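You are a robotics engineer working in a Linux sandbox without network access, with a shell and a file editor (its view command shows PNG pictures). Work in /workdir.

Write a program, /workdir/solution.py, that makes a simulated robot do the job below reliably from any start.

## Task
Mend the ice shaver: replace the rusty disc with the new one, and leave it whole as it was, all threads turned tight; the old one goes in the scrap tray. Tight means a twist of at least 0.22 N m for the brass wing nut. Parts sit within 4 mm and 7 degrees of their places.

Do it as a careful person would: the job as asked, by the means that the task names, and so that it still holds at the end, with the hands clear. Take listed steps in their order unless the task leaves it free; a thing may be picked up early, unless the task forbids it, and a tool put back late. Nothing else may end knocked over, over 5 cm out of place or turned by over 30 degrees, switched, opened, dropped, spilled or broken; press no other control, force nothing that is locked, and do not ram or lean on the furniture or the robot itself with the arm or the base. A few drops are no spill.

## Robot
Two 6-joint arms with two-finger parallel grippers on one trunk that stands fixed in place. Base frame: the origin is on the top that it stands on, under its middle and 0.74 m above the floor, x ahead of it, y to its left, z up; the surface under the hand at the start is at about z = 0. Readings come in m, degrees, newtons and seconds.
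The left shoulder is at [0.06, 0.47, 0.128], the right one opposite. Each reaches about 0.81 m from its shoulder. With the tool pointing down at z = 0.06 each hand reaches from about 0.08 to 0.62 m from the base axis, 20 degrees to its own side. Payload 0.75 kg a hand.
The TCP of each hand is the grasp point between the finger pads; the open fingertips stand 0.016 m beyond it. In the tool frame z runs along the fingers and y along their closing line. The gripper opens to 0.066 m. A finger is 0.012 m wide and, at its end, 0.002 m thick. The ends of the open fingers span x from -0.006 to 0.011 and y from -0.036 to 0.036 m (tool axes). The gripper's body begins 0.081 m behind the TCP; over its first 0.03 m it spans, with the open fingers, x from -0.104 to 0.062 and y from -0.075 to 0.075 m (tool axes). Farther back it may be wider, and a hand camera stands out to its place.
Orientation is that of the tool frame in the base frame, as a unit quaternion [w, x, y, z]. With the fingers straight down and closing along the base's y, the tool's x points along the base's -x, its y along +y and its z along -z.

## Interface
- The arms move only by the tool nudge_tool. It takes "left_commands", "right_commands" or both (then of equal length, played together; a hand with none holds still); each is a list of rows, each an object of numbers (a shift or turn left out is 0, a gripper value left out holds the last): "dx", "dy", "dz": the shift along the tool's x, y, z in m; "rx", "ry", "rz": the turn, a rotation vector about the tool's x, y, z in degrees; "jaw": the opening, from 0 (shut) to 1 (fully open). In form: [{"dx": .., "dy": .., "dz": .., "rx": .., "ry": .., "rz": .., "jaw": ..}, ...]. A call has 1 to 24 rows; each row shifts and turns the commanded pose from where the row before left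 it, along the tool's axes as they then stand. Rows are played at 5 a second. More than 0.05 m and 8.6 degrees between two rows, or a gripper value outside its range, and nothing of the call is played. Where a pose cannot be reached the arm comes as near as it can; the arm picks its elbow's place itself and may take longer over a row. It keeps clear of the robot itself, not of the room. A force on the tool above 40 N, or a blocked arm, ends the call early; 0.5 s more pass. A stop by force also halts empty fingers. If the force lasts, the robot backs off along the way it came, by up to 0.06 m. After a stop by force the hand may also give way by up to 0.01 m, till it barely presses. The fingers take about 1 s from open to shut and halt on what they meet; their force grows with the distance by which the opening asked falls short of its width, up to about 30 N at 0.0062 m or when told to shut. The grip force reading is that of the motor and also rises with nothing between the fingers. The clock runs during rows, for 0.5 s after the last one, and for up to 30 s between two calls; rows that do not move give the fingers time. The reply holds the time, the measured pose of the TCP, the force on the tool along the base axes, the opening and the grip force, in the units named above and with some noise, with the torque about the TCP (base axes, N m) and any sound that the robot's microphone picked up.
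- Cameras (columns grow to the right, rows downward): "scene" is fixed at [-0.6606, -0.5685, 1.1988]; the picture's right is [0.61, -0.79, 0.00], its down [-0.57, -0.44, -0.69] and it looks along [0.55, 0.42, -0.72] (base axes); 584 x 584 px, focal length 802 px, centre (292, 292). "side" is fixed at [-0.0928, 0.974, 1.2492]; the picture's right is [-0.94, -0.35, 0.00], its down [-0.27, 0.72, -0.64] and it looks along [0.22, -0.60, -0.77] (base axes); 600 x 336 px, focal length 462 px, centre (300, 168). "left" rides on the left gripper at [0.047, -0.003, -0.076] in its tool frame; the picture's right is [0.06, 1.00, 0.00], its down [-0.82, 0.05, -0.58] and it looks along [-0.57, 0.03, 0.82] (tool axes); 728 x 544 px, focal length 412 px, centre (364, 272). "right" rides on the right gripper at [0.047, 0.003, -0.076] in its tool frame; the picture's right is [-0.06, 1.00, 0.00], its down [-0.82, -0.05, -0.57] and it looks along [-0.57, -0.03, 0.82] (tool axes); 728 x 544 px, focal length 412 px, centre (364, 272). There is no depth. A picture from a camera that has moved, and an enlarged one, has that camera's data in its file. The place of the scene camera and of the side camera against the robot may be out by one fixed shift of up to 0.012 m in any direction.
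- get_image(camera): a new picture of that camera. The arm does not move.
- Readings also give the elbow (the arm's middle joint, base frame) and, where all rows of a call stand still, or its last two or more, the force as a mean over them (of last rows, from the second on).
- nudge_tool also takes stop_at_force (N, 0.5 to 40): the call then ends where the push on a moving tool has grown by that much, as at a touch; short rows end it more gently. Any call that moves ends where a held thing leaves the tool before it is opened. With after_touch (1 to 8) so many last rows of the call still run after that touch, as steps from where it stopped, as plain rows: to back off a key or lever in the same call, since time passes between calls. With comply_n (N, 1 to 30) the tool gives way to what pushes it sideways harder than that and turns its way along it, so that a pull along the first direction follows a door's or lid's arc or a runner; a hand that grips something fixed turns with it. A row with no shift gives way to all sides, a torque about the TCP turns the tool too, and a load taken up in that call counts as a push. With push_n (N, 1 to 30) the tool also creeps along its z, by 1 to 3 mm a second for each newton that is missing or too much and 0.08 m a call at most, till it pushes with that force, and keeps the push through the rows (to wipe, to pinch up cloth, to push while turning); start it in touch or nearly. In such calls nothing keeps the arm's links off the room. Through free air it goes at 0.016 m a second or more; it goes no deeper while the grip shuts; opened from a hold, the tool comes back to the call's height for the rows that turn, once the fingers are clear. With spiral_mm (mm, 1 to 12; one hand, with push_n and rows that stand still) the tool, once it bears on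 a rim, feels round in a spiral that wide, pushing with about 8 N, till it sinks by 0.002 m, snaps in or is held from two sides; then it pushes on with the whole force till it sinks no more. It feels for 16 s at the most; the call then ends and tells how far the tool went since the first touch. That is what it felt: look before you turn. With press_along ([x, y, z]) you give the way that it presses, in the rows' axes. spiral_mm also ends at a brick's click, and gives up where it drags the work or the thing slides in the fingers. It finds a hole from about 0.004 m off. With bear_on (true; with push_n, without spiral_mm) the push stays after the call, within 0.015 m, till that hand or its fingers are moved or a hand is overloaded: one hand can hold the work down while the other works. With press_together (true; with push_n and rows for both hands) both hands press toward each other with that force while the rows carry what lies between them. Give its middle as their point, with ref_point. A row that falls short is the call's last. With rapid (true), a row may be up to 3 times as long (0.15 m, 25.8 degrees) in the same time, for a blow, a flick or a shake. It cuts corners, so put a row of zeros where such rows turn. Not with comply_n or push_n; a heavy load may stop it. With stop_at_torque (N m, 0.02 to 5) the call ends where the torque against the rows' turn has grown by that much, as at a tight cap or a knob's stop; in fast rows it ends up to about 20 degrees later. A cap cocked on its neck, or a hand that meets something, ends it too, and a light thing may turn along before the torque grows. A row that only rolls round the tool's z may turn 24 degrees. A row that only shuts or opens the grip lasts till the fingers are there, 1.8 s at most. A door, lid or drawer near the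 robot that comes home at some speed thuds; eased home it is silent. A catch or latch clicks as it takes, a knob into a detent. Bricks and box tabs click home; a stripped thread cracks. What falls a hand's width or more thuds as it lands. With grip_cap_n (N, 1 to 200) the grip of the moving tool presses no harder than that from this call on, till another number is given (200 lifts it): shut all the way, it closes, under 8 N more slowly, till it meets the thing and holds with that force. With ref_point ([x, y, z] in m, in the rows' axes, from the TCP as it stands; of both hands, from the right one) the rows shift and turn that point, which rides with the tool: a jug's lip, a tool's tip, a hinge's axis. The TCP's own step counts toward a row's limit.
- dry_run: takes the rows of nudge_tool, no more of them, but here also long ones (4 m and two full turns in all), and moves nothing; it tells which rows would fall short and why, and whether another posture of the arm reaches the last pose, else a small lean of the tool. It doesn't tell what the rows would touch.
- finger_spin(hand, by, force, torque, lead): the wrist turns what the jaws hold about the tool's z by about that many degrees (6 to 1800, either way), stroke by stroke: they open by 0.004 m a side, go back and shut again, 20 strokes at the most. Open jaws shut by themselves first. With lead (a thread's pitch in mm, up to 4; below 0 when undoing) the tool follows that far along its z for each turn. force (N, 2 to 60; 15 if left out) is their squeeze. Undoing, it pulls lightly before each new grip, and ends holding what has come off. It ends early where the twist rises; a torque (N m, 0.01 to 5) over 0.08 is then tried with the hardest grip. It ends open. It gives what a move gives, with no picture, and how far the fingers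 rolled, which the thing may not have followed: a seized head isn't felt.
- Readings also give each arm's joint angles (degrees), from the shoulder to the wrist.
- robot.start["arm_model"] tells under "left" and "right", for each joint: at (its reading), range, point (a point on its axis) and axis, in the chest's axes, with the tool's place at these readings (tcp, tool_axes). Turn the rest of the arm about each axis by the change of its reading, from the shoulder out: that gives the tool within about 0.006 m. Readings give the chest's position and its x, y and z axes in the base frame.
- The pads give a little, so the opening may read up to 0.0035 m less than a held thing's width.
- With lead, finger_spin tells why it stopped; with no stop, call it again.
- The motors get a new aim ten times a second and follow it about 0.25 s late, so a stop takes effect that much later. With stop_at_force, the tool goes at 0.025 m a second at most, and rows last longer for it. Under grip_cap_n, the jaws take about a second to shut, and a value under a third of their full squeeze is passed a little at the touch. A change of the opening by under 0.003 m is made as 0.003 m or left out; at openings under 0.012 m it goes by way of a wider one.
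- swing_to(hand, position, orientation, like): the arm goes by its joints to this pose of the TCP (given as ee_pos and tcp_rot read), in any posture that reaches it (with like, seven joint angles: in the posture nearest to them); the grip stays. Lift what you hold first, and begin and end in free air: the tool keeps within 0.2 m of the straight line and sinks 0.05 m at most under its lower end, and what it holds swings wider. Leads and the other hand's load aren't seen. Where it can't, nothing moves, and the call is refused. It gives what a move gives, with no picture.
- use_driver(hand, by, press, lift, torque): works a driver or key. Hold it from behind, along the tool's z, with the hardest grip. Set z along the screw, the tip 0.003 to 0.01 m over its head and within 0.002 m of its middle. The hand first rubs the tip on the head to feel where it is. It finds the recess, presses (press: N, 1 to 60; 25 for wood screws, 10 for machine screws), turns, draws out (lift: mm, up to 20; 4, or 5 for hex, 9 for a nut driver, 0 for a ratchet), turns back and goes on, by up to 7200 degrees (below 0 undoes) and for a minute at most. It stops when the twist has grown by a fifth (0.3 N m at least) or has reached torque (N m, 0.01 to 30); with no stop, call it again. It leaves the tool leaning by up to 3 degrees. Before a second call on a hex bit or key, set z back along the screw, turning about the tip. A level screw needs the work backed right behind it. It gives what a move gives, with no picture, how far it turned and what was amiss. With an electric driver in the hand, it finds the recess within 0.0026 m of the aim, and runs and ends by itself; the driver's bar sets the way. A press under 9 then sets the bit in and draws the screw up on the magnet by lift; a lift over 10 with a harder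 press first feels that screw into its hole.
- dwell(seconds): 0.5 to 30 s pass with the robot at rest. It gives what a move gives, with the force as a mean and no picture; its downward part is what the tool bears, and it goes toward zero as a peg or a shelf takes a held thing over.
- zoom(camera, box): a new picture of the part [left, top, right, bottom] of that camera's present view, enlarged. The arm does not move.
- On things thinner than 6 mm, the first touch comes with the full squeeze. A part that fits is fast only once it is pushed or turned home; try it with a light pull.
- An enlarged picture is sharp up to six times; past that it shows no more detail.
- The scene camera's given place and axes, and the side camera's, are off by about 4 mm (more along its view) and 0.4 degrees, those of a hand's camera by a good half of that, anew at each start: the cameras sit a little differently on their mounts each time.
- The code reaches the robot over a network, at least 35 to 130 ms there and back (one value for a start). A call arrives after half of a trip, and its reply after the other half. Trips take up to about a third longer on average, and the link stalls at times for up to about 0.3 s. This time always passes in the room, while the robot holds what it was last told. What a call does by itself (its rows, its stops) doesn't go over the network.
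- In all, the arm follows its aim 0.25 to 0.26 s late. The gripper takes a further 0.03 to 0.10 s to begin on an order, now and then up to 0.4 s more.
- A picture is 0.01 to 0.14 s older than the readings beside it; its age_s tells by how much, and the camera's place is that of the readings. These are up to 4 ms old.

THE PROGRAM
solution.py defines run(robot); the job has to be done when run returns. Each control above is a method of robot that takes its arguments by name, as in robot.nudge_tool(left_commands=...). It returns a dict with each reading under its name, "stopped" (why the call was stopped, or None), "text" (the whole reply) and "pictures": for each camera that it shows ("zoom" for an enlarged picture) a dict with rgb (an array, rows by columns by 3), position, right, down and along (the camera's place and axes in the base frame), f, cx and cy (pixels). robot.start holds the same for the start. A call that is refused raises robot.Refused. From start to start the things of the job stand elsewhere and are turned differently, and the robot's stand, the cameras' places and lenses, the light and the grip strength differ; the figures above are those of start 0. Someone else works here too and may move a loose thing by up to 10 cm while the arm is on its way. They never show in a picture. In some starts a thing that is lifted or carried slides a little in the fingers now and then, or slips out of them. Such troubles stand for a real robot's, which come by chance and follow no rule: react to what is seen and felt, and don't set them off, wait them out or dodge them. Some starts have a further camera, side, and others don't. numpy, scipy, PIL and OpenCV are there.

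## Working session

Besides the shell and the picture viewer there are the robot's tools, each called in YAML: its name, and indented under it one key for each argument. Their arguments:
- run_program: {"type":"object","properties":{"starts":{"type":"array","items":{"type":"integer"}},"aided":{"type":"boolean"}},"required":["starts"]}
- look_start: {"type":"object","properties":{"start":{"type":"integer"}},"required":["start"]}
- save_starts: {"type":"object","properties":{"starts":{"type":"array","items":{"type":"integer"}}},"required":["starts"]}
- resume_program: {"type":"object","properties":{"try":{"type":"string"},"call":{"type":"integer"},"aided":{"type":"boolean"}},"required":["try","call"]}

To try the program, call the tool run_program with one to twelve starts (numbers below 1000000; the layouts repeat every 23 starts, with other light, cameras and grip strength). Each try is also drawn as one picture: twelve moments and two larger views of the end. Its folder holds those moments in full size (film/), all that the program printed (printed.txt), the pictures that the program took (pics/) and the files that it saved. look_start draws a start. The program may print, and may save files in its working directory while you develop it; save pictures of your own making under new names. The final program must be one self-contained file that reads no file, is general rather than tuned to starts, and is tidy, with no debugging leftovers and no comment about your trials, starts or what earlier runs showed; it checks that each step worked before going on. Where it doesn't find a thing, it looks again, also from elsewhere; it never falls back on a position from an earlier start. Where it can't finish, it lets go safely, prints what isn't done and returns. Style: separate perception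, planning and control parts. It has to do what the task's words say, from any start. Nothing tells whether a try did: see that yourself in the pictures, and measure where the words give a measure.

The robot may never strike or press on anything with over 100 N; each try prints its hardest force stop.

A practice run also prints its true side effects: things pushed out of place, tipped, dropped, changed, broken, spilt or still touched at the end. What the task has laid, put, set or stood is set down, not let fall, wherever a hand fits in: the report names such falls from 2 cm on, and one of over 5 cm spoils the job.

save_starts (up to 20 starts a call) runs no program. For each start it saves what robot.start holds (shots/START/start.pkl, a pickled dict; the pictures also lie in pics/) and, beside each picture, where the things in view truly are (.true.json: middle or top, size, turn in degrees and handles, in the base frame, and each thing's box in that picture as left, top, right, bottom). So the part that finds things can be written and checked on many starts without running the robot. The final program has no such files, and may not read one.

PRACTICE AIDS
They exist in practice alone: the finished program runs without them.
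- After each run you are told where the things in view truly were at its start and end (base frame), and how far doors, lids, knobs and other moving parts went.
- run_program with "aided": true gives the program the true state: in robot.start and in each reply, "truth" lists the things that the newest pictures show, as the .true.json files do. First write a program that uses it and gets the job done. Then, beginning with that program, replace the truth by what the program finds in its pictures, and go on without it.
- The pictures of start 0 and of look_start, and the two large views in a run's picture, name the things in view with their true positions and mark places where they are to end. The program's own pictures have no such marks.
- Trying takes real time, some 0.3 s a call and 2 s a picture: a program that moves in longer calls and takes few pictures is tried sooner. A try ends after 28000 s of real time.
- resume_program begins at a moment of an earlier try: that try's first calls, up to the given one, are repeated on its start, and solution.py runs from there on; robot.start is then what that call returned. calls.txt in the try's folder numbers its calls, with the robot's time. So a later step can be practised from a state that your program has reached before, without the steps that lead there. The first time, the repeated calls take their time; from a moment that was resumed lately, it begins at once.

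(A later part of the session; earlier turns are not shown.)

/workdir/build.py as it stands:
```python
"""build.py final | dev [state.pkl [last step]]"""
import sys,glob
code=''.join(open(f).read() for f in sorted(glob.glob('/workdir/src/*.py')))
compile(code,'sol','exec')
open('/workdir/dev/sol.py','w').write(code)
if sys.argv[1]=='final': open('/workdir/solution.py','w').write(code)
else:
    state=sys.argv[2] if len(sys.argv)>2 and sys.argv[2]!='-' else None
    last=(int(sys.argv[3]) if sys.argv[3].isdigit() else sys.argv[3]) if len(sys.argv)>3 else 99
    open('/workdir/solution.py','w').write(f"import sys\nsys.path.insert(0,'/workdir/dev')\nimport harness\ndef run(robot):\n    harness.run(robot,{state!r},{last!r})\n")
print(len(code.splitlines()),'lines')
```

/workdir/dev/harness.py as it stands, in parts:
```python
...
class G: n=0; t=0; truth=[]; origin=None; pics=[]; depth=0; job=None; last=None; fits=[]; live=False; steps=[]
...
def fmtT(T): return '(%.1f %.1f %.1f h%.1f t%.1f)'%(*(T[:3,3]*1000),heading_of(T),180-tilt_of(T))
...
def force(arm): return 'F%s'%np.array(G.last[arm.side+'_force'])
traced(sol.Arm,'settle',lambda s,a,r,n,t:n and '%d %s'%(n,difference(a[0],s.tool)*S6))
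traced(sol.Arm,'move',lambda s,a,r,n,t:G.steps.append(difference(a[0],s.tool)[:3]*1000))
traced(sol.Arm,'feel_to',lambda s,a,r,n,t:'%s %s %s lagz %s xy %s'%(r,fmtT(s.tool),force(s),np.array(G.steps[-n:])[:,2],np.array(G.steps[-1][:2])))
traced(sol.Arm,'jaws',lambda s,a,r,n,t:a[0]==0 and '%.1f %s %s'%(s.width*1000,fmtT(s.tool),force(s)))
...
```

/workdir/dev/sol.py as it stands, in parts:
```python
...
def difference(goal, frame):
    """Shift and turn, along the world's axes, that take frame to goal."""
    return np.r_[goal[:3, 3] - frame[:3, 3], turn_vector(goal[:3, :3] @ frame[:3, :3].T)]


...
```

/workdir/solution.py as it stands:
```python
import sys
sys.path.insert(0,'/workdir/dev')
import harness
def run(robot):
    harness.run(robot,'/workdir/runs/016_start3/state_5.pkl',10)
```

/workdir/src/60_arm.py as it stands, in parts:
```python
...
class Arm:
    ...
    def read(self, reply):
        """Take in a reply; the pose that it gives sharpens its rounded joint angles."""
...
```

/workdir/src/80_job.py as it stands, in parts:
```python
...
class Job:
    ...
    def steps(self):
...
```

```bash
cd /workdir && grep -v " roll \| jaws 14" runs/018_start3/printed.txt | cut -c1-215 | head -130
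```

```text
== 5 take off the left wing nut (call 282, 0 s real)
  [ 286   361] travel l (-0.2 78.1 211.9 h-89.9 t0.5) 3 calls miss [ 0.2 -0.1 -1.2 -0.0 -0.0  0.2] 0.1s
  [ 288   361] measure l left wing nut  (0.3 78.1 162.2 y-0.0 t1.7) true(0 78 162 y0 t0) err(-0.0 0.2 -0.6 y-0) dT [-0.1 -0.1 -0.3  0.1 -0.0 -0.1] dW [ 0.1  0.3  0.2] | frame 0.84/678 bar 0.88/381 spind 0.77/153 dru
  [ 289   362] settle 1 [ 0.6  0.0 -0.4  0.3 -0.3  0.3]
  [ 293   365] feel_to True (-0.5 78.4 180.2 h-89.9 t1.5) F[ 0.4 -1.5  5.7] lagz [ 3.5  0.1  0.9  3.5] xy [ 0.2 -0.2]
  [ 295   367] settle 2 [-0.3 -0.3  0.8 -0.4 -0.2 -0.1]
  [ 296   368] jaws 15.8 (-0.4 78.4 181.0 h-90.1 t1.6) F[ 0.5  0.5  0.8]
  [ 301   374] measure l left wing nut  (0.1 78.0 162.5 y111.0 t0.9) true(0 78 162 y111 t0) err(0.0 0.2 -0.3 y-0) dT [ 0.1  0.0 -0.0 -0.0  0.1  0.5] dW [-0.2  0.1 -0.0] | frame 0.86/682 bar 0.85/277 spind 0.86/83 dr
  [ 305   378] settle 4 [-0.2  0.2 -0.6  0.3  0.1 -0.0]
  [ 314   389] settle 5 [-0.5 -0.3 -0.1  0.0 -0.1  0.1]
  [ 328   411] measure l left wing nut  (-0.1 78.2 165.1 y110.8 t0.2) true(0 78 165 y111 t0) err(-0.1 0.2 0.3 y-0) dT [-0.1 -0.2 -0.2  0.1 -0.0  0.0] dW [ 0.2 -0.1  0.0] | frame 0.85/681 bar 0.85/280 spind 0.75/87 d
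  [ 341   435] settle 1 [ 0.1  0.5  0.8  0.1 -0.4 -0.3]
  [ 347   442] measure l left wing nut  (-0.4 78.3 167.5 y111.6 t0.3) true(0 78 167 y111 t0) err(-0.3 0.4 -0.3 y1) dT [ 0.0  0.5 -0.0 -0.0 -0.1 -0.1] dW [ 0.1  0.1  0.1] | frame 0.84/678 bar 0.84/283 spind 0.84/80 d
  [ 351   448] yields False (-0.4 78.3 186.7 h44.7 t0.1) F[  1.5  -2.8 -12.8]
  [ 356   454] settle 3 [ 0.1 -0.0  0.1 -0.2  0.0 -0.1]
  [ 360   459] yields False (0.4 78.0 189.2 h45.2 t0.2) F[ 0.2  0.4 -7.1]
  [ 366   466] settle 4 [ 0.4  0.2 -0.4 -0.0  0.0 -0.1]
  [ 367   468] jaws 15.0 (-0.9 77.3 188.4 h-134.9 t0.1) F[-0.4  1.9  0.1]
  [ 370   472] yields True (1.1 79.1 190.0 h44.9 t0.2) F[ 0.6  0.8 -7.1]
  [ 372   473] feel_to True (0.9 79.3 201.1 h44.9 t0.1) F[ 0.0 -1.4 -7.1] lagz [ 0.8  0.7] xy [ 0.2 -0.2]
  [ 374   473] measure l left wing nut  (-0.2 77.8 181.2 y112.0 t1.0) true(0 78 181 y-68 t0) err(-0.2 -0.0 -0.6 y-0) grip (0.5 -1.2 19.8 h-67.4 t1.1) dT [-0.2 -0.3 -0.1  0.0 -0.2 -0.3] dW [ 0.1 -0.0  0.1] | frame 0.
  [ 375   473] check_load l left wing nut  (-0.2 77.7 181.4 y111.8 t1.0) true(0 78 182 y-68 t0) err(-0.4 -0.1 -0.4 y-0) grip (0.5 -1.5 19.6 h-67.2 t0.9) | lnut 0.77/116 0.3s
  [ 375   473] parking (-91.5 139.0 -0.3 y-22.8 t0.0) 0.1s
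  [ 379   486] travel l (-91.6 137.5 69.3 h-90.0 t0.9) 4 calls miss [-1.6 -0.3  0.2 -0.3 -0.2 -0.3] 0.2s
  [ 380   486] check_load l left wing nut  (-90.0 139.4 49.5 y-22.4 t0.8) true(-90 140 48 y158 t1) err(0.1 -0.8 0.7 y-0) grip (0.5 -1.3 19.6 h-67.3 t1.2) | lnut 0.95/116 0.2s
  [ 382   489] settle 1 [ 1.0 -0.3  1.0 -0.3  0.0 -0.4]
  [ 389   494] feel_to False (-90.7 135.1 16.3 h-90.2 t1.7) F[  1.9   8.4  36.3] lagz [ 0.2 -0.4 -0.8 -2.7 -3.8 -4.4 -6.6] xy [-0.9  2.5]
  [ 392   498] locate l left wing nut True (-90.1 137.6 -0.0 y-23.0 t0.2) true(-90 138 0 y157 t0) err(-0.1 -0.4 -0.8 y0) | lnut 0.94/94 0.2s
== 6 take off the cross bar (call 392, 103 s real)
  [ 396   506] travel l (-0.3 -3.0 201.2 h-89.9 t0.7) 3 calls miss [ 0.6  0.3  1.9 -0.2 -0.1  0.2] 0.1s
  [ 398   506] measure l cross bar  (-0.1 0.2 150.2 y0.1 t0.2) true(0 0 150 y0 t0) err(-0.2 0.2 0.2 y0) dT [-0.0  0.0  0.4 -0.0 -0.1 -0.0] dW [ 0.3 -0.1 -0.2] | frame 0.88/409 bar 0.83/438 spind 0.89/205 drum 0.97/3
  [ 400   508] settle 2 [ 0.7  0.3 -0.6 -0.0  0.3  0.3]
  [ 404   511] feel_to True (0.3 -3.8 174.7 h-89.8 t0.2) F[ 0.4 -1.9  5.2] lagz [-1.1 -1.5 -1.4 -1.5] xy [-0.5  1.1]
  [ 405   512] settle 1 [-0.4  0.3 -0.9 -0.0 -0.1 -0.1]
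  [ 406   513] jaws 27.7 (0.1 -3.0 172.0 h-89.8 t0.1) F[ 0.4 -2.0  0.0]
  [ 415   520] feel_to True (-0.2 -3.1 230.6 h-89.9 t0.5) F[ 0.6 -2.4 -9.9] lagz [ 1.4  3.0  3.3  3.9  5.1  4.7  4.0  4.4  4.3] xy [ 0.3  0.0]
  [ 417   520] measure l cross bar  (-0.3 0.5 208.6 y-0.1 t0.6) true(0 0 207 y0 t1) err(-0.4 0.4 0.7 y-0) grip (0.1 -3.4 21.5 h-89.9 t0.4) dT [-0.1 -0.1 -0.4  0.1 -0.1 -0.0] dW [-0.2 -0.0 -0.0] | frame 0.86/465 bar 
  [ 418   520] check_load l cross bar  (-0.3 0.6 208.7 y-0.1 t0.5) true(0 0 208 y0 t1) err(-0.3 0.5 -0.2 y-0) grip (0.1 -3.5 21.4 h-89.9 t0.2) | bar 0.89/328 0.3s
  [ 418   520] parking (-163.5 138.9 -0.3 y-0.1 t0.0) 0.1s
  [ 421   528] travel l (-163.4 135.4 71.1 h-90.0 t0.2) 3 calls miss [-0.6 -1.2 -1.4  0.0  0.2  0.3] 0.1s
  [ 422   528] check_load l cross bar  (-162.8 140.2 51.2 y-0.4 t0.2) true(-162 140 51 y0 t0) err(-0.9 0.2 0.2 y-0) grip (0.1 -3.5 21.4 h-89.9 t0.1) | bar 0.89/328 0.2s
  [ 424   530] settle 1 [-0.7  0.3  1.0 -0.3  0.1  0.1]
  [ 429   534] feel_to False (-163.9 134.5 20.5 h-90.6 t0.0) F[  0.5   5.9  22.5] lagz [ 0.1  0.5 -0.3 -2.6 -4.3] xy [ 0.4  0.9]
  [ 432   537] locate l cross bar True (-163.9 138.9 1.1 y-0.6 t0.1) true(-164 138 0 y-1 t0) err(0.1 0.9 1.1 y0) | bar 0.78/256 0.2s
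== 7 take off the press spindle (call 432, 136 s real)
  [ 436   546] travel l (-0.6 -2.3 233.4 h-93.0 t0.3) 3 calls miss [ 1.7  0.9  1.2  0.1 -0.1  0.3] 0.1s
  [ 438   546] measure l press spindle  (0.1 0.1 92.0 y-1.3 t0.3) true(0 0 92 y0 t0) err(-0.1 0.3 0.4 y-1) dT [-0.1 -0.1  0.2 -0.0 -0.1 -0.1] dW [-0.2  0.1 -0.1] | frame 0.86/524 spind 0.88/220 drum 0.99/406 disc 0.
  [ 439   547] settle 1 [ 0.5  0.2 -0.1  0.1 -0.1  0.4]
  [ 443   550] feel_to True (-1.2 -3.3 206.6 h-91.6 t0.5) F[ 1.0 -4.7  5.4] lagz [-0.6 -0.4 -0.6 -1.1] xy [ 0.8  0.9]
  [ 448   554] settle 5 [ 0.0  0.0  0.4  0.2 -0.1  0.2]
  [ 449   555] jaws 7.5 (-0.4 -3.3 202.9 h-91.5 t0.7) F[ 1.9 -6.0  5.9]
  [ 458   562] feel_to True (-0.7 -2.6 257.9 h-91.5 t0.6) F[-3.2 11.0 -8.6] lagz [ 2.6  2.7  3.5  2.0  1.8  3.4  5.7  4.6  3.0] xy [ 0.3 -0.7]
  [ 460   562] measure l press spindle  (-0.8 0.4 147.2 y-2.5 t0.2) true(-1 0 147 y-1 t0) err(0.1 0.6 0.7 y-2) grip (0.2 -3.6 110.6 h-89.0 t0.4) dT [-0.2 -0.3 -0.0  0.0  0.0 -0.0] dW [-0.1 -0.1  0.0] | frame 0.86/47
  [ 461   562] check_load l press spindle  (-0.8 0.4 147.3 y-4.4 t0.2) true(-1 0 147 y-1 t0) err(0.1 0.5 -0.3 y-3) grip (0.5 -3.5 110.6 h-87.1 t0.5) | spind 0.94/132 0.2s
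  [ 461   562] parking (208.5 174.9 -0.3 y-2.9 t0.0) 0.1s
  [ 464   569] travel l (208.8 171.4 160.3 h-90.0 t0.5) 3 calls miss [ 1.3 -0.3 -1.4  0.2  0.0  0.4] 0.1s
  [ 465   569] check_load l press spindle  (207.3 174.8 51.1 y-3.9 t0.2) true(207 175 51 y0 t0) err(0.3 0.0 -0.4 y-4) grip (0.5 -3.5 110.5 h-86.5 t0.5) | spind 0.95/131 0.2s
  [ 467   572] settle 1 [-0.2  0.6 -0.3  0.1 -0.0 -0.1]
  [ 473   576] feel_to False (209.0 171.0 109.9 h-89.3 t0.8) F[-0.4 -1.7 16.5] lagz [ 0.1  0.1  1.0 -0.5 -2.7 -4.8] xy [-0.1  0.4]
  [ 476   579] locate l press spindle True (208.6 174.1 0.0 y-2.7 t0.1) true(208 174 0 y1 t0) err(0.7 0.2 0.5 y-4) | spind 0.96/104 0.2s
== 8 take off the ice drum (call 476, 168 s real)
  [ 479   585] travel l (48.1 -2.8 166.0 h-90.0 t0.1) 2 calls miss [-2.1  0.5 -0.1 -0.1 -0.2 -0.2] 0.1s
  [ 481   585] measure l ice drum  (-0.2 0.1 86.0 y0.0 t0.1) true(0 0 86 y0 t0) err(-0.2 0.1 -0.1 y0) dT [-0.1 -0.1  0.6  0.1 -0.0 -0.0] dW [ 0.0  0.1 -0.0] | frame 0.84/474 drum 0.95/469 disc 0.95/209 0.5s
  [ 482   586] settle 1 [-0.2  0.3 -0.5 -0.4 -0.1 -0.2]
  [ 486   590] feel_to True (47.3 -0.4 138.7 h-90.3 t0.2) F[ 0.3 -0.9  3.9] lagz [ 1.2  1.0  0.4 -0.8] xy [ 0.8 -2.4]
  [ 489   592] settle 3 [-0.2  0.1  0.1  0.2 -0.1  0.1]
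  [ 490   593] jaws 1.8 (48.3 -2.5 135.7 h-90.1 t0.3) F[-1.0 -0.7 -0.1]
  [ 493   596] feel_to True (48.3 -1.6 152.8 h-90.1 t0.2) F[ 0.8 -0.3 -7.1] lagz [ 2.8  2.4  2.9] xy [ 0.0 -0.9]
  [ 495   596] measure l ice drum  (0.9 1.7 103.0 y0.0 t0.3) true(1 1 103 y0 t0) err(-0.1 0.6 -0.1 y0) grip (47.6 -2.5 49.4 h-90.1 t0.5) dT [ 0.2  0.6 -0.5 -0.1 -0.1  0.1] dW [-0.1 -0.2 -0.1] | frame 0.81/446 drum 0
  [ 496   596] check_load l ice drum  (0.8 1.8 102.6 y0.0 t0.5) true(1 1 103 y0 t0) err(-0.2 0.6 -0.5 y0) grip (47.6 -2.4 49.8 h-90.1 t0.6) | drum 0.92/226 0.3s
  [ 496   596] parking (172.6 295.0 0.0 y0.1 t0.0) 0.1s
  [ 500   605] travel l (220.2 292.6 99.8 h-90.0 t0.6) 4 calls miss [-1.0  0.5  0.2  0.3 -0.0  0.2] 0.2s
  [ 501   605] check_load l ice drum  (173.6 294.1 50.6 y-0.1 t0.8) true(174 295 50 y0 t1) err(-0.4 -0.5 -0.5 y-0) grip (47.6 -2.6 48.9 h-90.1 t0.2) | drum 0.91/228 0.2s
  [ 503   607] settle 1 [ 0.9 -0.6  0.2 -0.1 -0.2  0.1]
  [ 508   611] feel_to False (223.3 291.7 48.3 h-89.9 t0.6) F[-1.0  0.9 15.8] lagz [ 0.2  0.2  0.2 -2.1 -3.9] xy [-3.1  0.7]
  [ 511   614] locate l ice drum True (175.3 294.2 -1.0 y0.1 t0.3) true(175 295 0 y0 t0) err(0.4 -0.7 -1.1 y0) | drum 0.97/127 0.2s
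== 9 take off the rusty disc (call 511, 197 s real)
  [ 516   624] travel l (-0.2 -2.7 135.4 h-89.9 t0.4) 4 calls miss [-1.0 -1.0  0.9 -0.4  0.2 -0.1] 0.2s
  [ 518   624] measure l rusty disc  (-0.0 0.0 82.1 y-0.0 t0.2) true(0 0 82 y0 t0) err(-0.0 0.0 -0.3 y-0) dT [-0.1  0.0 -0.3  0.1 -0.0 -0.1] dW [ 0.4 -0.2  0.2] | frame 0.85/756 disc 0.98/532 0.4s
  [ 519   625] settle 1 [-0.5 -0.9  1.9 -0.5  0.0 -0.3]
  [ 522   628] feel_to True (0.5 -2.2 107.4 h-90.0 t0.2) F[ 0.9 -1.5  4.7] lagz [-0.7 -0.2  0.2] xy [-0.5 -0.7]
  [ 530   634] settle 8 [-0.3  0.5 -0.5 -0.0  0.2 -0.1]
  [ 531   635] jaws 15.4 (0.3 -3.6 106.3 h-90.0 t0.6) F[ 0.3  3.1 -0.6]
  [ 535   638] feel_to True (0.2 -3.7 127.6 h-89.9 t0.6) F[ 1.1 -1.0 -9.9] lagz [ 1.5  2.4  2.6  2.7] xy [ 0.0  0.1]
  [ 537   638] measure l rusty disc  (0.6 -0.0 103.4 y0.1 t0.2) true(1 0 103 y0 t0) err(-0.4 -0.0 0.0 y0) grip (-0.0 -3.6 24.2 h-89.9 t0.4) dT [ 0.3  0.1  0.0 -0.1 -0.0  0.1] dW [ 0.0  0.2  0.5] | frame 0.86/581 dis
  [ 538   638] check_load l rusty disc  (0.6 -0.0 103.4 y0.1 t0.1) true(1 0 103 y0 t0) err(-0.3 -0.0 -1.0 y0) grip (-0.1 -3.6 24.2 h-89.9 t0.6) | disc 0.83/361 0.2s
  [ 538   638] parking (148.6 -101.0 -0.0 y29.9 t0.0) 0.1s
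  [ 541   646] travel l (150.3 -104.2 74.2 h-60.0 t0.6) 3 calls miss [ 1.6 -0.3 -1.1  0.1 -0.0  0.2] 0.1s
  [ 542   646] check_load l rusty disc  (147.0 -100.8 51.0 y29.7 t0.2) true(147 -101 50 y30 t0) err(-0.0 0.2 -0.4 y-0) grip (-0.0 -3.5 24.3 h-89.9 t0.3) | disc 0.84/361 0.2s
  [ 544   649] settle 1 [-0.8 -0.9  1.0 -0.3 -0.0  0.1]
  [ 549   653] feel_to False (151.7 -105.5 24.2 h-59.9 t0.6) F[ 4.4 -7.9 11.9] lagz [-0.1  2.2 -0.1 -2.3 -4.7] xy [-1.4  1.4]
  [ 552   656] locate l rusty disc True (150.1 -102.2 0.4 y29.8 t0.1) true(150 -102 0 y30 t0) err(0.1 -0.2 -0.0 y-0) | disc 0.93/347 0.2s
== 10 put the rusty disc in the scrap tray (call 552, 227 s real)
  [ 554   663] travel l (7.8 160.3 330.0 h-70.0 t0.0) 2 calls miss [ 3.5 -4.2 -1.6  1.4  0.5  0.1] 0.1s
  [ 556   668] travel r (77.3 -421.9 159.5 h90.0 t0.0) 2 calls miss [-2.6  3.1  2.1  0.1  0.1 -0.7] 0.1s
  [ 557   668] locate r scrap tray True (80.8 -371.3 1.1 y-0.3 t0.4) true(80 -370 0 y0 t0) err(0.9 -1.3 1.1 y-0) | 0.68 0.68 0.68 0.34 0.17 0.16 0.18 0.31 0.62 0.31 0.24 0.19 0.21 0.28 /284 0.9s
  [ 563   685] travel r (151.6 -104.8 113.9 h-60.2 t0.1) 5 calls miss [ 2.2  5.9  7.5  1.7 -0.5  0.8] 0.2s
  [ 564   685] locate r rusty disc True (153.2 -102.9 -0.0 y29.6 t0.2) true(150 -102 0 y30 t0) err(3.2 -0.9 -0.4 y-0) | disc 0.90/287 0.2s
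  [ 566   688] travel r (154.6 -105.4 53.5 h-60.4 t0.2) 2 calls miss [-0.4  0.7  0.2  0.1 -0.1  0.2] 0.1s
  [ 567   688] locate r rusty disc True (152.6 -102.6 0.7 y29.6 t0.2) true(150 -102 0 y30 t0) err(2.5 -0.6 0.3 y-0) | disc 0.95/361 0.2s
  [ 571   692] settle 4 [-0.0 -0.3  1.2  0.0 -0.1 -0.3]
  [ 574   694] feel_to True (154.1 -105.4 27.8 h-60.5 t0.3) F[ 1.1  1.8  4.1] lagz [-3.1 -2.2 -1.6] xy [-0.1  0.2]
  [ 579   698] settle 5 [-0.2  0.5  1.0 -0.3  0.1  0.0]
  [ 580   699] jaws 15.4 (154.0 -106.2 23.2 h-60.5 t0.2) F[ 1.0  0.5 -0.5]
  [ 582   701] check_load r rusty disc  (153.0 -102.7 47.1 y29.5 t0.4) true(151 -102 46 y30 t0) err(2.0 -0.6 0.7 y-0) grip (-0.1 -4.0 22.5 h-90.2 t0.1) | disc 0.85/369 0.2s
  [ 587   718] travel r (80.9 -367.3 62.5 h89.6 t0.1) 5 calls miss [-4.1  4.1 -0.5  0.3 -0.1  0.4] 0.3s
  [ 588   718] locate r scrap tray True (81.3 -369.8 -0.3 y-0.2 t0.3) true(80 -370 0 y0 t0) err(1.3 0.3 -0.3 y-0) grip (-0.1 -4.0 22.5 h-90.2 t0.1) | tray 0.74/117 0.2s
  [ 589   718] check_load r rusty disc  (84.9 -375.5 40.7 y179.2 t0.1) true(84 -376 39 y179 t0) err(0.9 0.5 1.3 y0) grip (-0.1 -4.1 22.4 h-90.1 t0.4) | disc 0.85/369 0.2s
  [ 591   720] settle 2 [-0.1 -0.6  0.2 -0.0  0.1 -0.0]
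  [ 593   722] settle 1 [-0.4 -0.7 -0.2  0.1  0.4 -0.2]
  [ 598   726] feel_to False (82.6 -365.7 26.8 h89.8 t0.3) F[-3.4 -3.9 20.8] lagz [ 0.9 -0.1 -0.5 -2.6 -4.5] xy [-1.1  0.1]
  [ 601   729] locate r rusty disc True (82.2 -370.1 5.5 y179.8 t0.2) true(81 -370 4 y-180 t0) err(1.2 -0.1 1.1 y-0) | disc 0.96/332 0.2s
== 11 fit the new disc (call 601, 280 s real)
```

View /workdir/runs/018_start3/film.png

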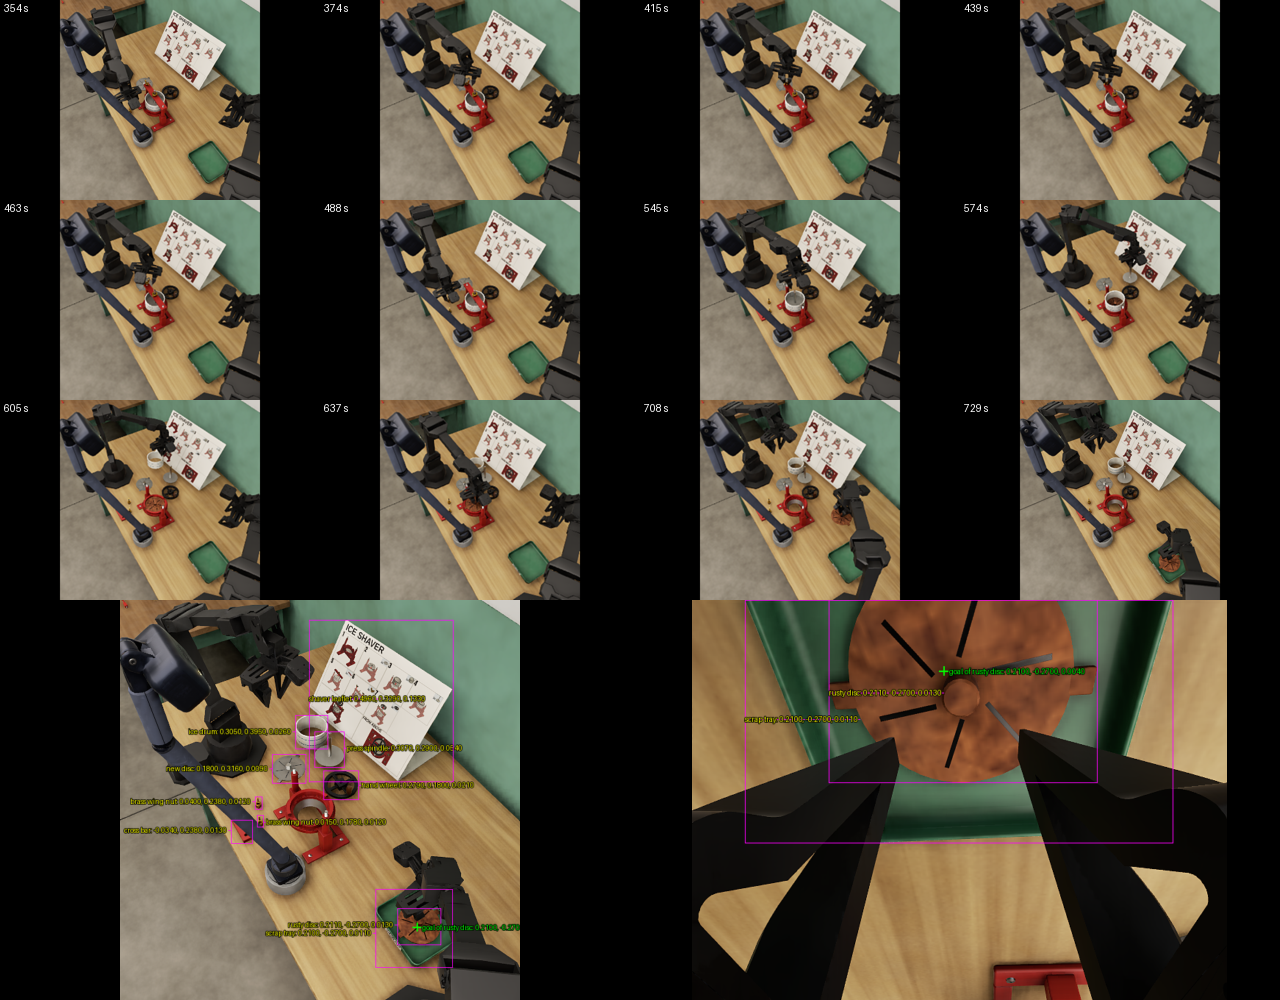

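```bash
cd /workdir && python3 - <<'E'
def sub(f,a,b):
    s=open(f).read(); assert s.count(a)==1,(f,a,s.count(a)); open(f,'w').write(s.replace(a,b))
sub('dev/harness.py',"G.steps.append(difference(a[0],s.tool)[:3]*1000))","G.steps.append(np.r_[difference(a[0],s.tool)[:3]*1000,G.last[s.side+'_force'][2]]))")
sub('dev/harness.py',"'%s %s %s lagz %s xy %s'%(r,fmtT(s.tool),force(s),np.array(G.steps[-n:])[:,2],np.array(G.steps[-1][:2])))","'%s %s %s lagz %s Fz %s xy %s'%(r,fmtT(s.tool),force(s),np.array(G.steps[-n:])[:,2],np.array(G.steps[-n:])[:,3],np.array(G.steps[-1][:2])))")
E
python3 build.py dev /workdir/runs/018_start3/state_11.pkl 14
```

```text
1971 lines
```

resume_program:
  try: "018_start3"
  call: 601
  aided: true

```text
start 3: the program ran to its end; ended at 963 s after 256 calls; force stops 0; side effects: none; picture: runs/019_start3/film.png
truly, at the start (base frame, m): new disc middle [0.18, 0.316, 0.009], turned -58.0 degrees; ice drum middle [0.13, 0.1, 0.112], turned -90.0 degrees; press spindle middle [0.13, 0.1, 0.146], turned -90.0 degrees; cross bar middle [0.13, 0.1, 0.163], turned -90.0 degrees; hand wheel middle [0.13, 0.099, 0.206], turned -90.0 degrees; brass wing nut middle [0.13, 0.178, 0.174], turned -90.0 degrees; brass wing nut middle [0.13, 0.022, 0.173], turned -90.0 degrees; rusty disc middle [0.13, 0.1, 0.091], turned -90.0 degrees; shave tray top [0.21, -0.27, 0.004], turned -90.0 degrees; shaver leaflet middle [0.496, 0.329, 0.133], turned -82.0 degrees; scrap tray middle [0.21, -0.27, 0.011], turned -90.0 degrees
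truly, at the end (base frame, m): new disc middle [0.13, 0.1, 0.091], turned -90.0 degrees; ice drum middle [0.13, 0.1, 0.112], turned -89.0 degrees; press spindle middle [0.13, 0.1, 0.147], turned -85.0 degrees; cross bar middle [0.131, 0.099, 0.163], turned -90.0 degrees; hand wheel middle [0.279, 0.18, 0.021], turned -90.0 degrees; brass wing nut middle [0.04, 0.238, 0.012], turned 67.0 degrees; brass wing nut middle [0.015, 0.178, 0.012], turned -112.0 degrees; rusty disc middle [0.211, -0.27, 0.013], turned 90.0 degrees; shave tray top [0.21, -0.27, 0.004], turned -90.0 degrees; scrap tray middle [0.21, -0.27, 0.011], turned -90.0 degrees; shaver leaflet middle [0.496, 0.329, 0.133], turned -82.0 degrees
92/326 0.2s
  [ 801   924] travel l (-0.2 -2.6 243.5 h-89.9 t0.5) 3 calls miss [ 1.4  0.7  1.8 -0.3 -0.1  0.4] 0.1s
  [ 803   924] measure l cross bar  (-1.6 -1.0 219.1 y-0.4 t0.5) true(-1 -1 218 y0 t0) err(-0.7 -0.0 0.2 y-0) grip (-0.1 -2.5 22.6 h-89.9 t0.2) dT [-0.3 -0.3  0.1 -0.0 -0.1  0.0] dW [ 0.4 -0.1  0.1] | frame 0.83/471 bar 0.88/525 spind 0.85/150 drum 0.98/374 disc 0.57/10 0.6s
  [ 805   926] settle 2 [ 0.1 -0.5 -0.3  0.1  0.3  0.1]
  [ 807   926] measure l cross bar  (-0.5 1.8 204.1 y-0.1 t0.2) true(0 1 204 y0 t0) err(-0.6 0.8 0.2 y-0) grip (-0.1 -2.5 22.6 h-89.9 t0.2) dT [ 0.1  0.4 -0.2  0.1  0.0 -0.0] dW [-0.0 -0.0  0.1] | frame 0.85/473 bar 0.88/522 spind 0.88/148 drum 0.98/376 disc 0.47/10 0.6s
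  [ 811   930] settle 4 [-0.2  0.1 -0.6  0.2  0.2  0.1]
  [ 825   941] feel_to True (-0.9 -1.6 199.1 h-89.9 t0.2) F[  2.7 -14.3  -1.0] lagz [ 2.3  0.4  0.1 -0.9 -1.1 -0.1 -0.7  0.8  0.2  0.1  1.3 -0.5  0.7  0.6] Fz [ 0.5  1.2  0.2 -0.3  0.8  0.9  1.4  1.4 -0.3  0.2  0.5  0.6  1.0 -1.0] xy [ 0.1  0.0]
  [ 828   942] measure l cross bar  (-0.8 0.4 176.6 y0.0 t0.3) true(0 0 176 y0 t1) err(-0.8 0.4 0.7 y0) grip (-0.2 -2.3 22.8 h-89.9 t0.3) dT [-0.0 -0.1  0.1 -0.1  0.0 -0.1] dW [-0.0 -0.0  0.1] | frame 0.84/458 bar 0.86/513 spind 0.94/146 drum 0.98/373 disc 0.65/10 0.6s
  [ 831   944] settle 3 [ 0.3 -0.3 -0.2 -0.2 -0.3 -0.1]
  [ 833   944] measure l cross bar  (-0.4 0.5 177.1 y0.1 t0.4) true(0 0 176 y0 t1) err(-0.4 0.5 0.2 y0) grip (-0.2 -2.3 22.8 h-89.9 t0.4) dT [-0.0  0.1 -0.1  0.0  0.0 -0.0] dW [-0.0  0.0  0.0] | frame 0.84/461 bar 0.86/511 spind 0.93/144 drum 0.98/372 disc 0.62/10 0.6s
  [ 834   946] settle 1 [ 0.1  0.1 -0.3 -0.1 -0.3 -0.1]
  [ 850   958] feel_to False (0.4 -3.2 172.7 h-90.1 t0.5) F[ 0.2 -2.0 10.5] lagz [-0.9 -2.6 -0.1 -0.6 -0.3 -0.4 -2.0 -0.1 -0.4 -1.4 -0.8  0.0 -0.1 -1.9 -2.1 -3.9] Fz [ 0.4 -0.2  0.4  0.0  0.5 -0.8  0.7  1.6 -0.8 -0.5  0.9  1.6 -6.8 -5.8  7.5 10.5] xy [-0.6  0.9]
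  [ 853   959] measure l cross bar  (0.6 -0.7 150.1 y-0.0 t0.3) true(1 -1 150 y0 t0) err(-0.4 0.3 0.2 y-0) grip (-0.2 -2.4 22.7 h-90.0 t0.2) dT [-0.2  0.1  0.1  0.0  0.0  0.0] dW [ 0.2  0.2  0.0] | frame 0.86/404 bar 0.86/463 spind 0.89/210 drum 0.98/350 disc 0.39/10 0.6s
  [ 857   963] measure l cross bar  (0.7 -0.8 150.1 y-0.0 t0.4) true(1 -1 150 y0 t0) err(-0.4 0.2 0.2 y-0) dT [ 0.3 -0.3 -0.2  0.0 -0.1  0.0] dW [-0.0 -0.1 -0.2] | frame 0.86/411 bar 0.86/415 spind 0.90/180 drum 0.98/356 disc 0.42/10 0.6s
== 15 fit the left wing nut (call 857, 202 s real)
```

```bash
cd /workdir && cut -c1-330 runs/019_start3/printed.txt | sed 's/| frame.*//' | head -90
```

```text
== 11 fit the new disc (call 601, 0 s real)
  [ 603   735] travel r (160.0 -300.0 250.0 h118.0 t30.0) 2 calls miss [  4.6 -12.6   2.8   1.2  -1.9  -0.6] 0.2s
  [ 605   736] sight_shaver r  True dT [ 0.0 -0.0  0.0 -0.0 -0.0  0.0] 
  [ 608   743] travel l (52.2 214.7 113.8 h-58.1 t0.0) 2 calls miss [-1.0 -0.9  1.8 -0.5 -0.4 -0.1] 0.1s
  [ 609   743] locate l new disc True (49.9 216.7 -0.6 y32.0 t0.1) true(50 216 0 y32 t0) err(-0.1 0.7 -1.0 y-0) | 0.99 0.99 0.99 0.42 0.39 0.46 0.92 0.54 0.40 0.50 0.92 0.53 0.38 0.42 /289 0.9s
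  [ 611   747] travel l (51.6 214.2 52.9 h-58.0 t0.1) 2 calls miss [-0.4 -0.4  0.7 -0.3 -0.0 -0.2] 0.1s
  [ 612   747] locate l new disc True (50.0 216.3 -0.3 y31.8 t0.1) true(50 216 0 y32 t0) err(0.1 0.3 -0.7 y-0) | disc 0.95/357 0.2s
  [ 613   748] settle 1 [-0.0  0.0  0.7 -0.3 -0.0 -0.3]
  [ 616   750] feel_to True (52.9 213.9 25.9 h-58.3 t0.2) F[ 0.9 -2.7  5.4] lagz [-0.7 -0.6 -0.7] Fz [ 4.7  5.2  5.4] xy [-1.2 -0.1]
  [ 620   753] settle 4 [-0.1  0.4  0.0  0.2  0.2  0.2]
  [ 621   755] jaws 15.4 (51.6 212.9 23.2 h-58.3 t0.5) F[-0.5  0.4  0.2]
  [ 623   756] check_load l new disc  (49.3 215.4 49.8 y32.2 t0.8) true(49 216 49 y32 t1) err(0.3 -0.5 -0.6 y0) grip (-0.1 -3.8 23.1 h-90.3 t0.5) | disc 0.88/363 0.2s
  [ 626   764] travel l (-0.1 -3.8 137.1 h-90.3 t0.5) 3 calls miss [ 0.4  1.8 -0.7  0.0 -0.1  0.1] 0.1s
  [ 628   764] measure l new disc  (-0.3 -1.4 114.5 y-0.0 t0.2) true(0 -2 114 y0 t0) err(-0.3 0.6 0.1 y-0) grip (0.0 -3.8 23.1 h-90.4 t0.3) dT [ 0.1  0.4 -0.2  0.1 -0.1  0.1] dW [ 0.5 -0.4  0.6] 
  [ 638   772] settle 10 [ 0.1  0.1  0.3  0.1 -0.1 -0.2]
  [ 640   772] measure l new disc  (-0.2 -0.5 96.6 y0.1 t0.1) true(0 -1 96 y0 t0) err(-0.2 0.5 0.2 y0) grip (0.0 -3.8 23.1 h-90.4 t0.4) dT [-0.0 -0.5 -0.1  0.1  0.0 -0.1] dW [-0.1  0.2 -0.2] 
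  [ 641   774] settle 1 [ 0.1  0.2  0.4 -0.0 -0.2 -0.1]
  [ 651   781] feel_to False (-0.1 -3.8 104.9 h-90.3 t0.7) F[ 0.3 -3.1 14.4] lagz [-0.1 -0.7 -0.5  0.2 -0.2 -0.8  0.9 -0.3 -2.1 -4.0] Fz [-0.3  3.1  2.8  2.2 -3.9  3.0  2.8 -0.2 11.4 14.4] xy [ 0.1  0.0]
  [ 654   782] measure l new disc  (-0.2 -0.0 82.1 y0.2 t0.0) true(0 0 82 y0 t0) err(-0.2 -0.0 -0.3 y0) grip (0.0 -3.8 23.1 h-90.5 t0.7) dT [-0.1 -0.1  0.2 -0.0  0.0  0.0] dW [-0.1 -0.1 -0.3] 
  [ 658   786] measure l new disc  (-0.3 0.3 82.1 y0.2 t0.2) true(0 0 82 y0 t0) err(-0.3 0.3 -0.3 y0) dT [-0.0 -0.1 -0.2  0.0 -0.0 -0.0] dW [ 0.0 -0.1  0.0] 
== 12 fit the ice drum (call 658, 40 s real)
  [ 662   794] travel l (223.7 291.4 138.8 h-89.9 t0.3) 3 calls miss [ 0.1  0.3  0.5  0.1 -0.3 -0.1] 0.1s
  [ 663   794] locate l ice drum True (174.9 294.2 -2.1 y0.1 t0.3) true(175 295 0 y0 t0) err(0.1 -0.7 -2.2 y0) | drum 0.97/134 0.2s
  [ 665   798] travel l (223.4 291.4 77.7 h-89.9 t0.3) 2 calls miss [-0.5  0.1 -0.6 -0.0  0.1 -0.2] 0.1s
  [ 666   798] locate l ice drum True (175.3 294.2 -1.4 y0.2 t0.2) true(175 295 0 y0 t0) err(0.4 -0.8 -1.5 y0) | drum 0.96/118 0.2s
  [ 667   799] settle 1 [-0.7 -0.3 -0.5 -0.1  0.1 -0.3]
  [ 671   802] feel_to True (223.4 291.5 51.0 h-89.9 t0.2) F[ 1.7 -0.8  4.8] lagz [-0.5 -0.1  0.1 -0.6] Fz [ 4.8  3.8  4.1  4.8] xy [ 0.3 -0.1]
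  [ 675   805] settle 4 [ 0.1  0.3 -0.1  0.1  0.1 -0.2]
  [ 676   806] jaws 1.8 (223.7 291.4 48.6 h-89.6 t0.2) F[-0.3 -0.1 -1.0]
  [ 678   808] check_load l ice drum  (176.5 294.2 48.3 y0.4 t0.5) true(176 294 48 y1 t1) err(0.4 0.4 -0.8 y-1) grip (47.6 -3.0 49.3 h-89.8 t0.2) | drum 0.90/216 0.2s
  [ 682   817] travel l (47.6 -3.0 163.3 h-89.8 t0.2) 4 calls miss [-3.9 -1.1  1.3 -0.4  0.6  0.2] 0.2s
  [ 684   817] measure l ice drum  (4.3 2.1 111.9 y-0.2 t1.0) true(5 1 110 y0 t1) err(-1.1 0.8 -0.2 y-0) grip (47.6 -2.9 49.7 h-89.8 t0.3) dT [-0.3  0.4  0.2 -0.1  0.0 -0.0] dW [-0.4  0.1 -0.1] 
  [ 691   823] settle 7 [-0.2 -0.0 -0.2  0.1 -0.1 -0.2]
  [ 693   823] measure l ice drum  (0.5 0.0 97.0 y0.2 t0.1) true(1 -1 97 y0 t0) err(-0.4 1.0 -0.1 y0) grip (47.6 -2.9 49.5 h-89.8 t0.2) dT [ 0.4  0.1 -0.5  0.2 -0.1 -0.1] dW [-0.3  0.0  0.0] 
  [ 694   825] settle 1 [-0.1  0.3 -0.2  0.2 -0.1 -0.2]
  [ 702   831] feel_to False (47.1 -3.2 135.2 h-89.8 t0.5) F[ 0.8 -3.8 12.9] lagz [ 0.3  0.0 -0.5  0.5 -1.6 -0.0 -2.0 -3.8] Fz [ 3.7  4.4  2.4  3.0 -2.6  7.7  6.2 12.9] xy [ 0.5  0.3]
  [ 705   832] measure l ice drum  (-0.5 -1.1 86.0 y0.2 t0.2) true(0 -1 86 y0 t0) err(-0.5 -0.0 -0.1 y0) grip (47.6 -2.8 49.3 h-89.8 t0.3) dT [-0.1 -0.4 -0.1 -0.0  0.0  0.2] dW [-0.0  0.1 -0.2] 
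  [ 709   835] measure l ice drum  (-0.5 -1.3 86.0 y0.2 t0.2) true(0 -1 86 y0 t0) err(-0.5 -0.2 -0.1 y0) dT [ 0.1 -0.5  0.1  0.1  0.0 -0.2] dW [ 0.3  0.2 -0.2] 
== 13 fit the press spindle (call 709, 77 s real)
  [ 711   841] travel l (208.6 171.3 201.5 h-92.7 t0.1) 1 calls miss [ 1.2  2.3 -2.3  0.5  0.1  0.0] 0.1s
  [ 712   841] locate l press spindle True (176.8 190.6 -0.0 y1.8 t0.2) true(177 190 0 y2 t0) err(-0.1 0.8 0.4 y-0) | 0.15 0.97 0.98 0.95 0.94 0.96 0.95 0.98 /66 0.6s
  [ 714   845] travel l (177.0 188.0 141.5 h-88.2 t0.2) 2 calls miss [-0.5  1.3  2.3 -0.2 -0.0  0.1] 0.1s
  [ 715   845] locate l press spindle True (176.8 190.3 -1.1 y2.3 t0.2) true(177 190 0 y2 t0) err(-0.1 0.5 -0.6 y0) | spind 0.98/117 0.2s
  [ 716   846] settle 1 [ 0.5  0.4 -0.3 -0.2 -0.1 -0.0]
  [ 720   849] feel_to True (177.4 188.2 112.3 h-87.5 t0.5) F[ 1.8 -0.3  4.3] lagz [ 1.6  0.3  0.7  0.2] Fz [ 3.5  5.2  5.0  4.3] xy [-0.2 -0.5]
  [ 723   851] settle 3 [ 0.2  0.3 -0.5  0.2 -0.0 -0.2]
  [ 724   853] jaws 7.5 (176.7 187.6 111.1 h-87.5 t0.5) F[-0.8  1.2 -0.7]
  [ 726   854] check_load l press spindle  (176.3 189.7 47.9 y-1.0 t0.4) true(176 190 48 y2 t0) err(0.0 -0.0 -0.7 y-3) grip (0.5 -2.8 111.1 h-86.6 t0.5) | spind 0.97/132 0.2s
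  [ 729   861] travel l (0.5 -2.8 269.1 h-86.6 t0.5) 3 calls miss [-1.5 -0.6  2.5 -0.7  0.0 -0.1] 0.2s
  [ 731   861] measure l press spindle  (1.4 1.8 155.8 y-0.7 t0.6) true(2 1 155 y3 t1) err(-0.6 0.2 0.3 y-4) grip (0.5 -2.9 111.1 h-85.8 t0.5) dT [-0.2 -0.1  0.2 -0.0  0.0 -0.1] dW [-0.0 -0.1  0.3] 
  [ 733   864] settle 2 [ 0.3 -0.0  0.7 -0.4 -0.1  0.0]
  [ 735   864] measure l press spindle  (-0.5 -0.6 140.3 y-0.0 t0.5) true(0 -1 139 y4 t1) err(-0.4 -0.0 0.7 y-4) grip (0.5 -2.8 111.1 h-85.8 t0.5) dT [ 0.3 -0.3 -0.1  0.0 -0.1 -0.0] dW [-0.3 -0.1  0.1] 
  [ 746   873] feel_to True (0.1 -4.2 231.0 h-85.7 t0.4) F[ 2.0 -7.8  3.9] lagz [ 1.1  0.5  1.2 -0.4  0.8  0.3  0.4  1.1  0.7  0.2  0.0] Fz [ 3.9  4.1  4.2  0.3  3.5  2.1  2.4  3.2  2.8  4.1  3.9] xy [ 0.0  0.2]
  [ 749   874] measure l press spindle  (-0.6 -0.6 119.9 y0.3 t0.0) true(0 -1 119 y4 t0) err(-0.6 0.4 0.4 y-4) grip (0.5 -2.8 111.2 h-85.9 t0.4) dT [-0.1  0.3  0.1 -0.1  0.0  0.0] dW [ 0.0  0.1 -0.0] 
  [ 756   879] settle 7 [-0.3 -0.4  0.2  0.2  0.1 -0.1]
  [ 758   879] measure l press spindle  (0.4 0.5 119.7 y-0.1 t0.2) true(0 0 120 y4 t0) err(0.3 0.7 0.1 y-4) grip (0.4 -2.8 111.2 h-85.8 t0.3) dT [-0.2  0.4 -0.0  0.0 -0.0  0.0] dW [ 0.0 -0.0 -0.2] 
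  [ 759   881] settle 1 [-0.2 -0.4  0.2  0.3  0.1  0.1]
  [ 775   893] feel_to False (0.1 -3.2 203.4 h-85.6 t0.5) F[ 0.8 -1.7 15.6] lagz [ 1.7  2.0  0.3  0.9 -0.2  0.6 -0.1  0.8  1.1  2.0  2.0  2.3  0.6 -0.3 -2.2 -4.2] Fz [-4.1  3.0  2.9  2.8  2.6  3.7  2.6  2.5  3.1  3.0  1.7  2.7  0.5  8.4  9.9 15.6] xy [ 0.4  0.3]
  [ 778   894] measure l press spindle  (-0.3 0.5 92.0 y-0.2 t0.4) true(0 0 91 y4 t1) err(-0.4 0.1 -0.6 y-4) grip (0.4 -2.7 111.4 h-85.4 t1.0) dT [-0.0  0.1 -0.2 -0.1 -0.0 -0.0] dW [-0.0  0.1 -0.0] 
  [ 782   898] measure l press spindle  (-0.2 0.5 91.8 y-0.4 t0.3) true(0 0 92 y4 t0) err(-0.4 0.7 0.2 y-4) dT [ 0.1 -0.1 -0.0  0.1 -0.0  0.0] dW [ 0.0  0.0 -0.0] 
== 14 fit the cross bar (call 782, 130 s real)
  [ 785   905] travel l (-163.9 135.9 112.1 h-90.6 t0.1) 2 calls miss [-1.5 -0.9  1.2 -0.2  0.3 -0.0] 0.1s
  [ 786   905] locate l cross bar True (-163.8 138.4 -0.3 y-0.5 t0.2) true(-164 138 0 y-1 t0) err(0.2 0.4 -0.2 y0) | bar 0.83/206 0.2s
  [ 788   908] travel l (-163.8 135.5 50.7 h-90.5 t0.2) 2 calls miss [-1.3  0.5  0.3  0.1  0.2 -0.3] 0.1s
  [ 789   908] locate l cross bar True (-163.4 139.6 1.1 y-0.7 t0.3) true(-164 138 0 y-1 t0) err(0.6 1.5 1.1 y0) | bar 0.82/283 0.2s
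  [ 791   910] settle 2 [-0.5  0.4  0.2  0.2 -0.0 -0.1]
  [ 794   912] feel_to True (-162.7 135.8 24.7 h-90.3 t0.5) F[ 0.1 -2.7  5.2] lagz [-1.0 -0.9 -0.7] Fz [ 4.9  5.2  5.2] xy [-0.8  0.7]
  [ 795   913] settle 1 [-0.5  0.4 -0.1  0.2  0.3 -0.3]
  [ 796   915] jaws 27.7 (-163.3 136.0 22.1 h-90.3 t0.6) F[ 1.0  1.9 -0.1]
  [ 798   917] check_load l cross bar  (-164.2 138.7 49.4 y-0.5 t0.1) true(-164 138 49 y-1 t0) err(-0.2 0.7 -0.6 y0) grip (-0.2 -2.6 22.5 h-89.9 t0.5) | bar 0.92/326 0.2s
  [ 801   924] travel l (-0.2 -2.6 243.5 h-89.9 t0.5) 3 calls miss [ 1.4  0.7  1.8 -0.3 -0.1  0.4] 0.1s
  [ 803   924] measure l cross bar  (-1.6 -1.0 219.1 y-0.4 t0.5) true(-1 -1 218 y0 t0) err(-0.7 -0.0 0.2 y-0) grip (-0.1 -2.5 22.6 h-89.9 t0.2) dT [-0.3 -0.3  0.1 -0.0 -0.1  0.0] dW [ 0.4 -0.1  0.1] 
  [ 805   926] settle 2 [ 0.1 -0.5 -0.3  0.1  0.3  0.1]
  [ 807   926] measure l cross bar  (-0.5 1.8 204.1 y-0.1 t0.2) true(0 1 204 y0 t0) err(-0.6 0.8 0.2 y-0) grip (-0.1 -2.5 22.6 h-89.9 t0.2) dT [ 0.1  0.4 -0.2  0.1  0.0 -0.0] dW [-0.0 -0.0  0.1] 
  [ 811   930] settle 4 [-0.2  0.1 -0.6  0.2  0.2  0.1]
  [ 825   941] feel_to True (-0.9 -1.6 199.1 h-89.9 t0.2) F[  2.7 -14.3  -1.0] lagz [ 2.3  0.4  0.1 -0.9 -1.1 -0.1 -0.7  0.8  0.2  0.1  1.3 -0.5  0.7  0.6] Fz [ 0.5  1.2  0.2 -0.3  0.8  0.9  1.4  1.4 -0.3  0.2  0.5  0.6  1.0 -1.0] xy [ 0.1  0.0]
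  [ 828   942] measure l cross bar  (-0.8 0.4 176.6 y0.0 t0.3) true(0 0 176 y0 t1) err(-0.8 0.4 0.7 y0) grip (-0.2 -2.3 22.8 h-89.9 t0.3) dT [-0.0 -0.1  0.1 -0.1  0.0 -0.1] dW [-0.0 -0.0  0.1] 
  [ 831   944] settle 3 [ 0.3 -0.3 -0.2 -0.2 -0.3 -0.1]
  [ 833   944] measure l cross bar  (-0.4 0.5 177.1 y0.1 t0.4) true(0 0 176 y0 t1) err(-0.4 0.5 0.2 y0) grip (-0.2 -2.3 22.8 h-89.9 t0.4) dT [-0.0  0.1 -0.1  0.0  0.0 -0.0] dW [-0.0  0.0  0.0] 
  [ 834   946] settle 1 [ 0.1  0.1 -0.3 -0.1 -0.3 -0.1]
  [ 850   958] feel_to False (0.4 -3.2 172.7 h-90.1 t0.5) F[ 0.2 -2.0 10.5] lagz [-0.9 -2.6 -0.1 -0.6 -0.3 -0.4 -2.0 -0.1 -0.4 -1.4 -0.8  0.0 -0.1 -1.9 -2.1 -3.9] Fz [ 0.4 -0.2  0.4  0.0  0.5 -0.8  0.7  1.6 -0.8 -0.5  0.9  1.6 -6.8 -5.8  7.5 10.5] xy [-0.6  0.9]
  [ 853   959] measure l cross bar  (0.6 -0.7 150.1 y-0.0 t0.3) true(1 -1 150 y0 t0) err(-0.4 0.3 0.2 y-0) grip (-0.2 -2.4 22.7 h-90.0 t0.2) dT [-0.2  0.1  0.1  0.0  0.0  0.0] dW [ 0.2  0.2  0.0] 
  [ 857   963] measure l cross bar  (0.7 -0.8 150.1 y-0.0 t0.4) true(1 -1 150 y0 t0) err(-0.4 0.2 0.2 y-0) dT [ 0.3 -0.3 -0.2  0.0 -0.1  0.0] dW [-0.0 -0.1 -0.2] 
== 15 fit the left wing nut (call 857, 202 s real)
```

```bash
cd /workdir && python3 build.py dev /workdir/runs/019_start3/state_15.pkl 99
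```

```text
1971 lines
```

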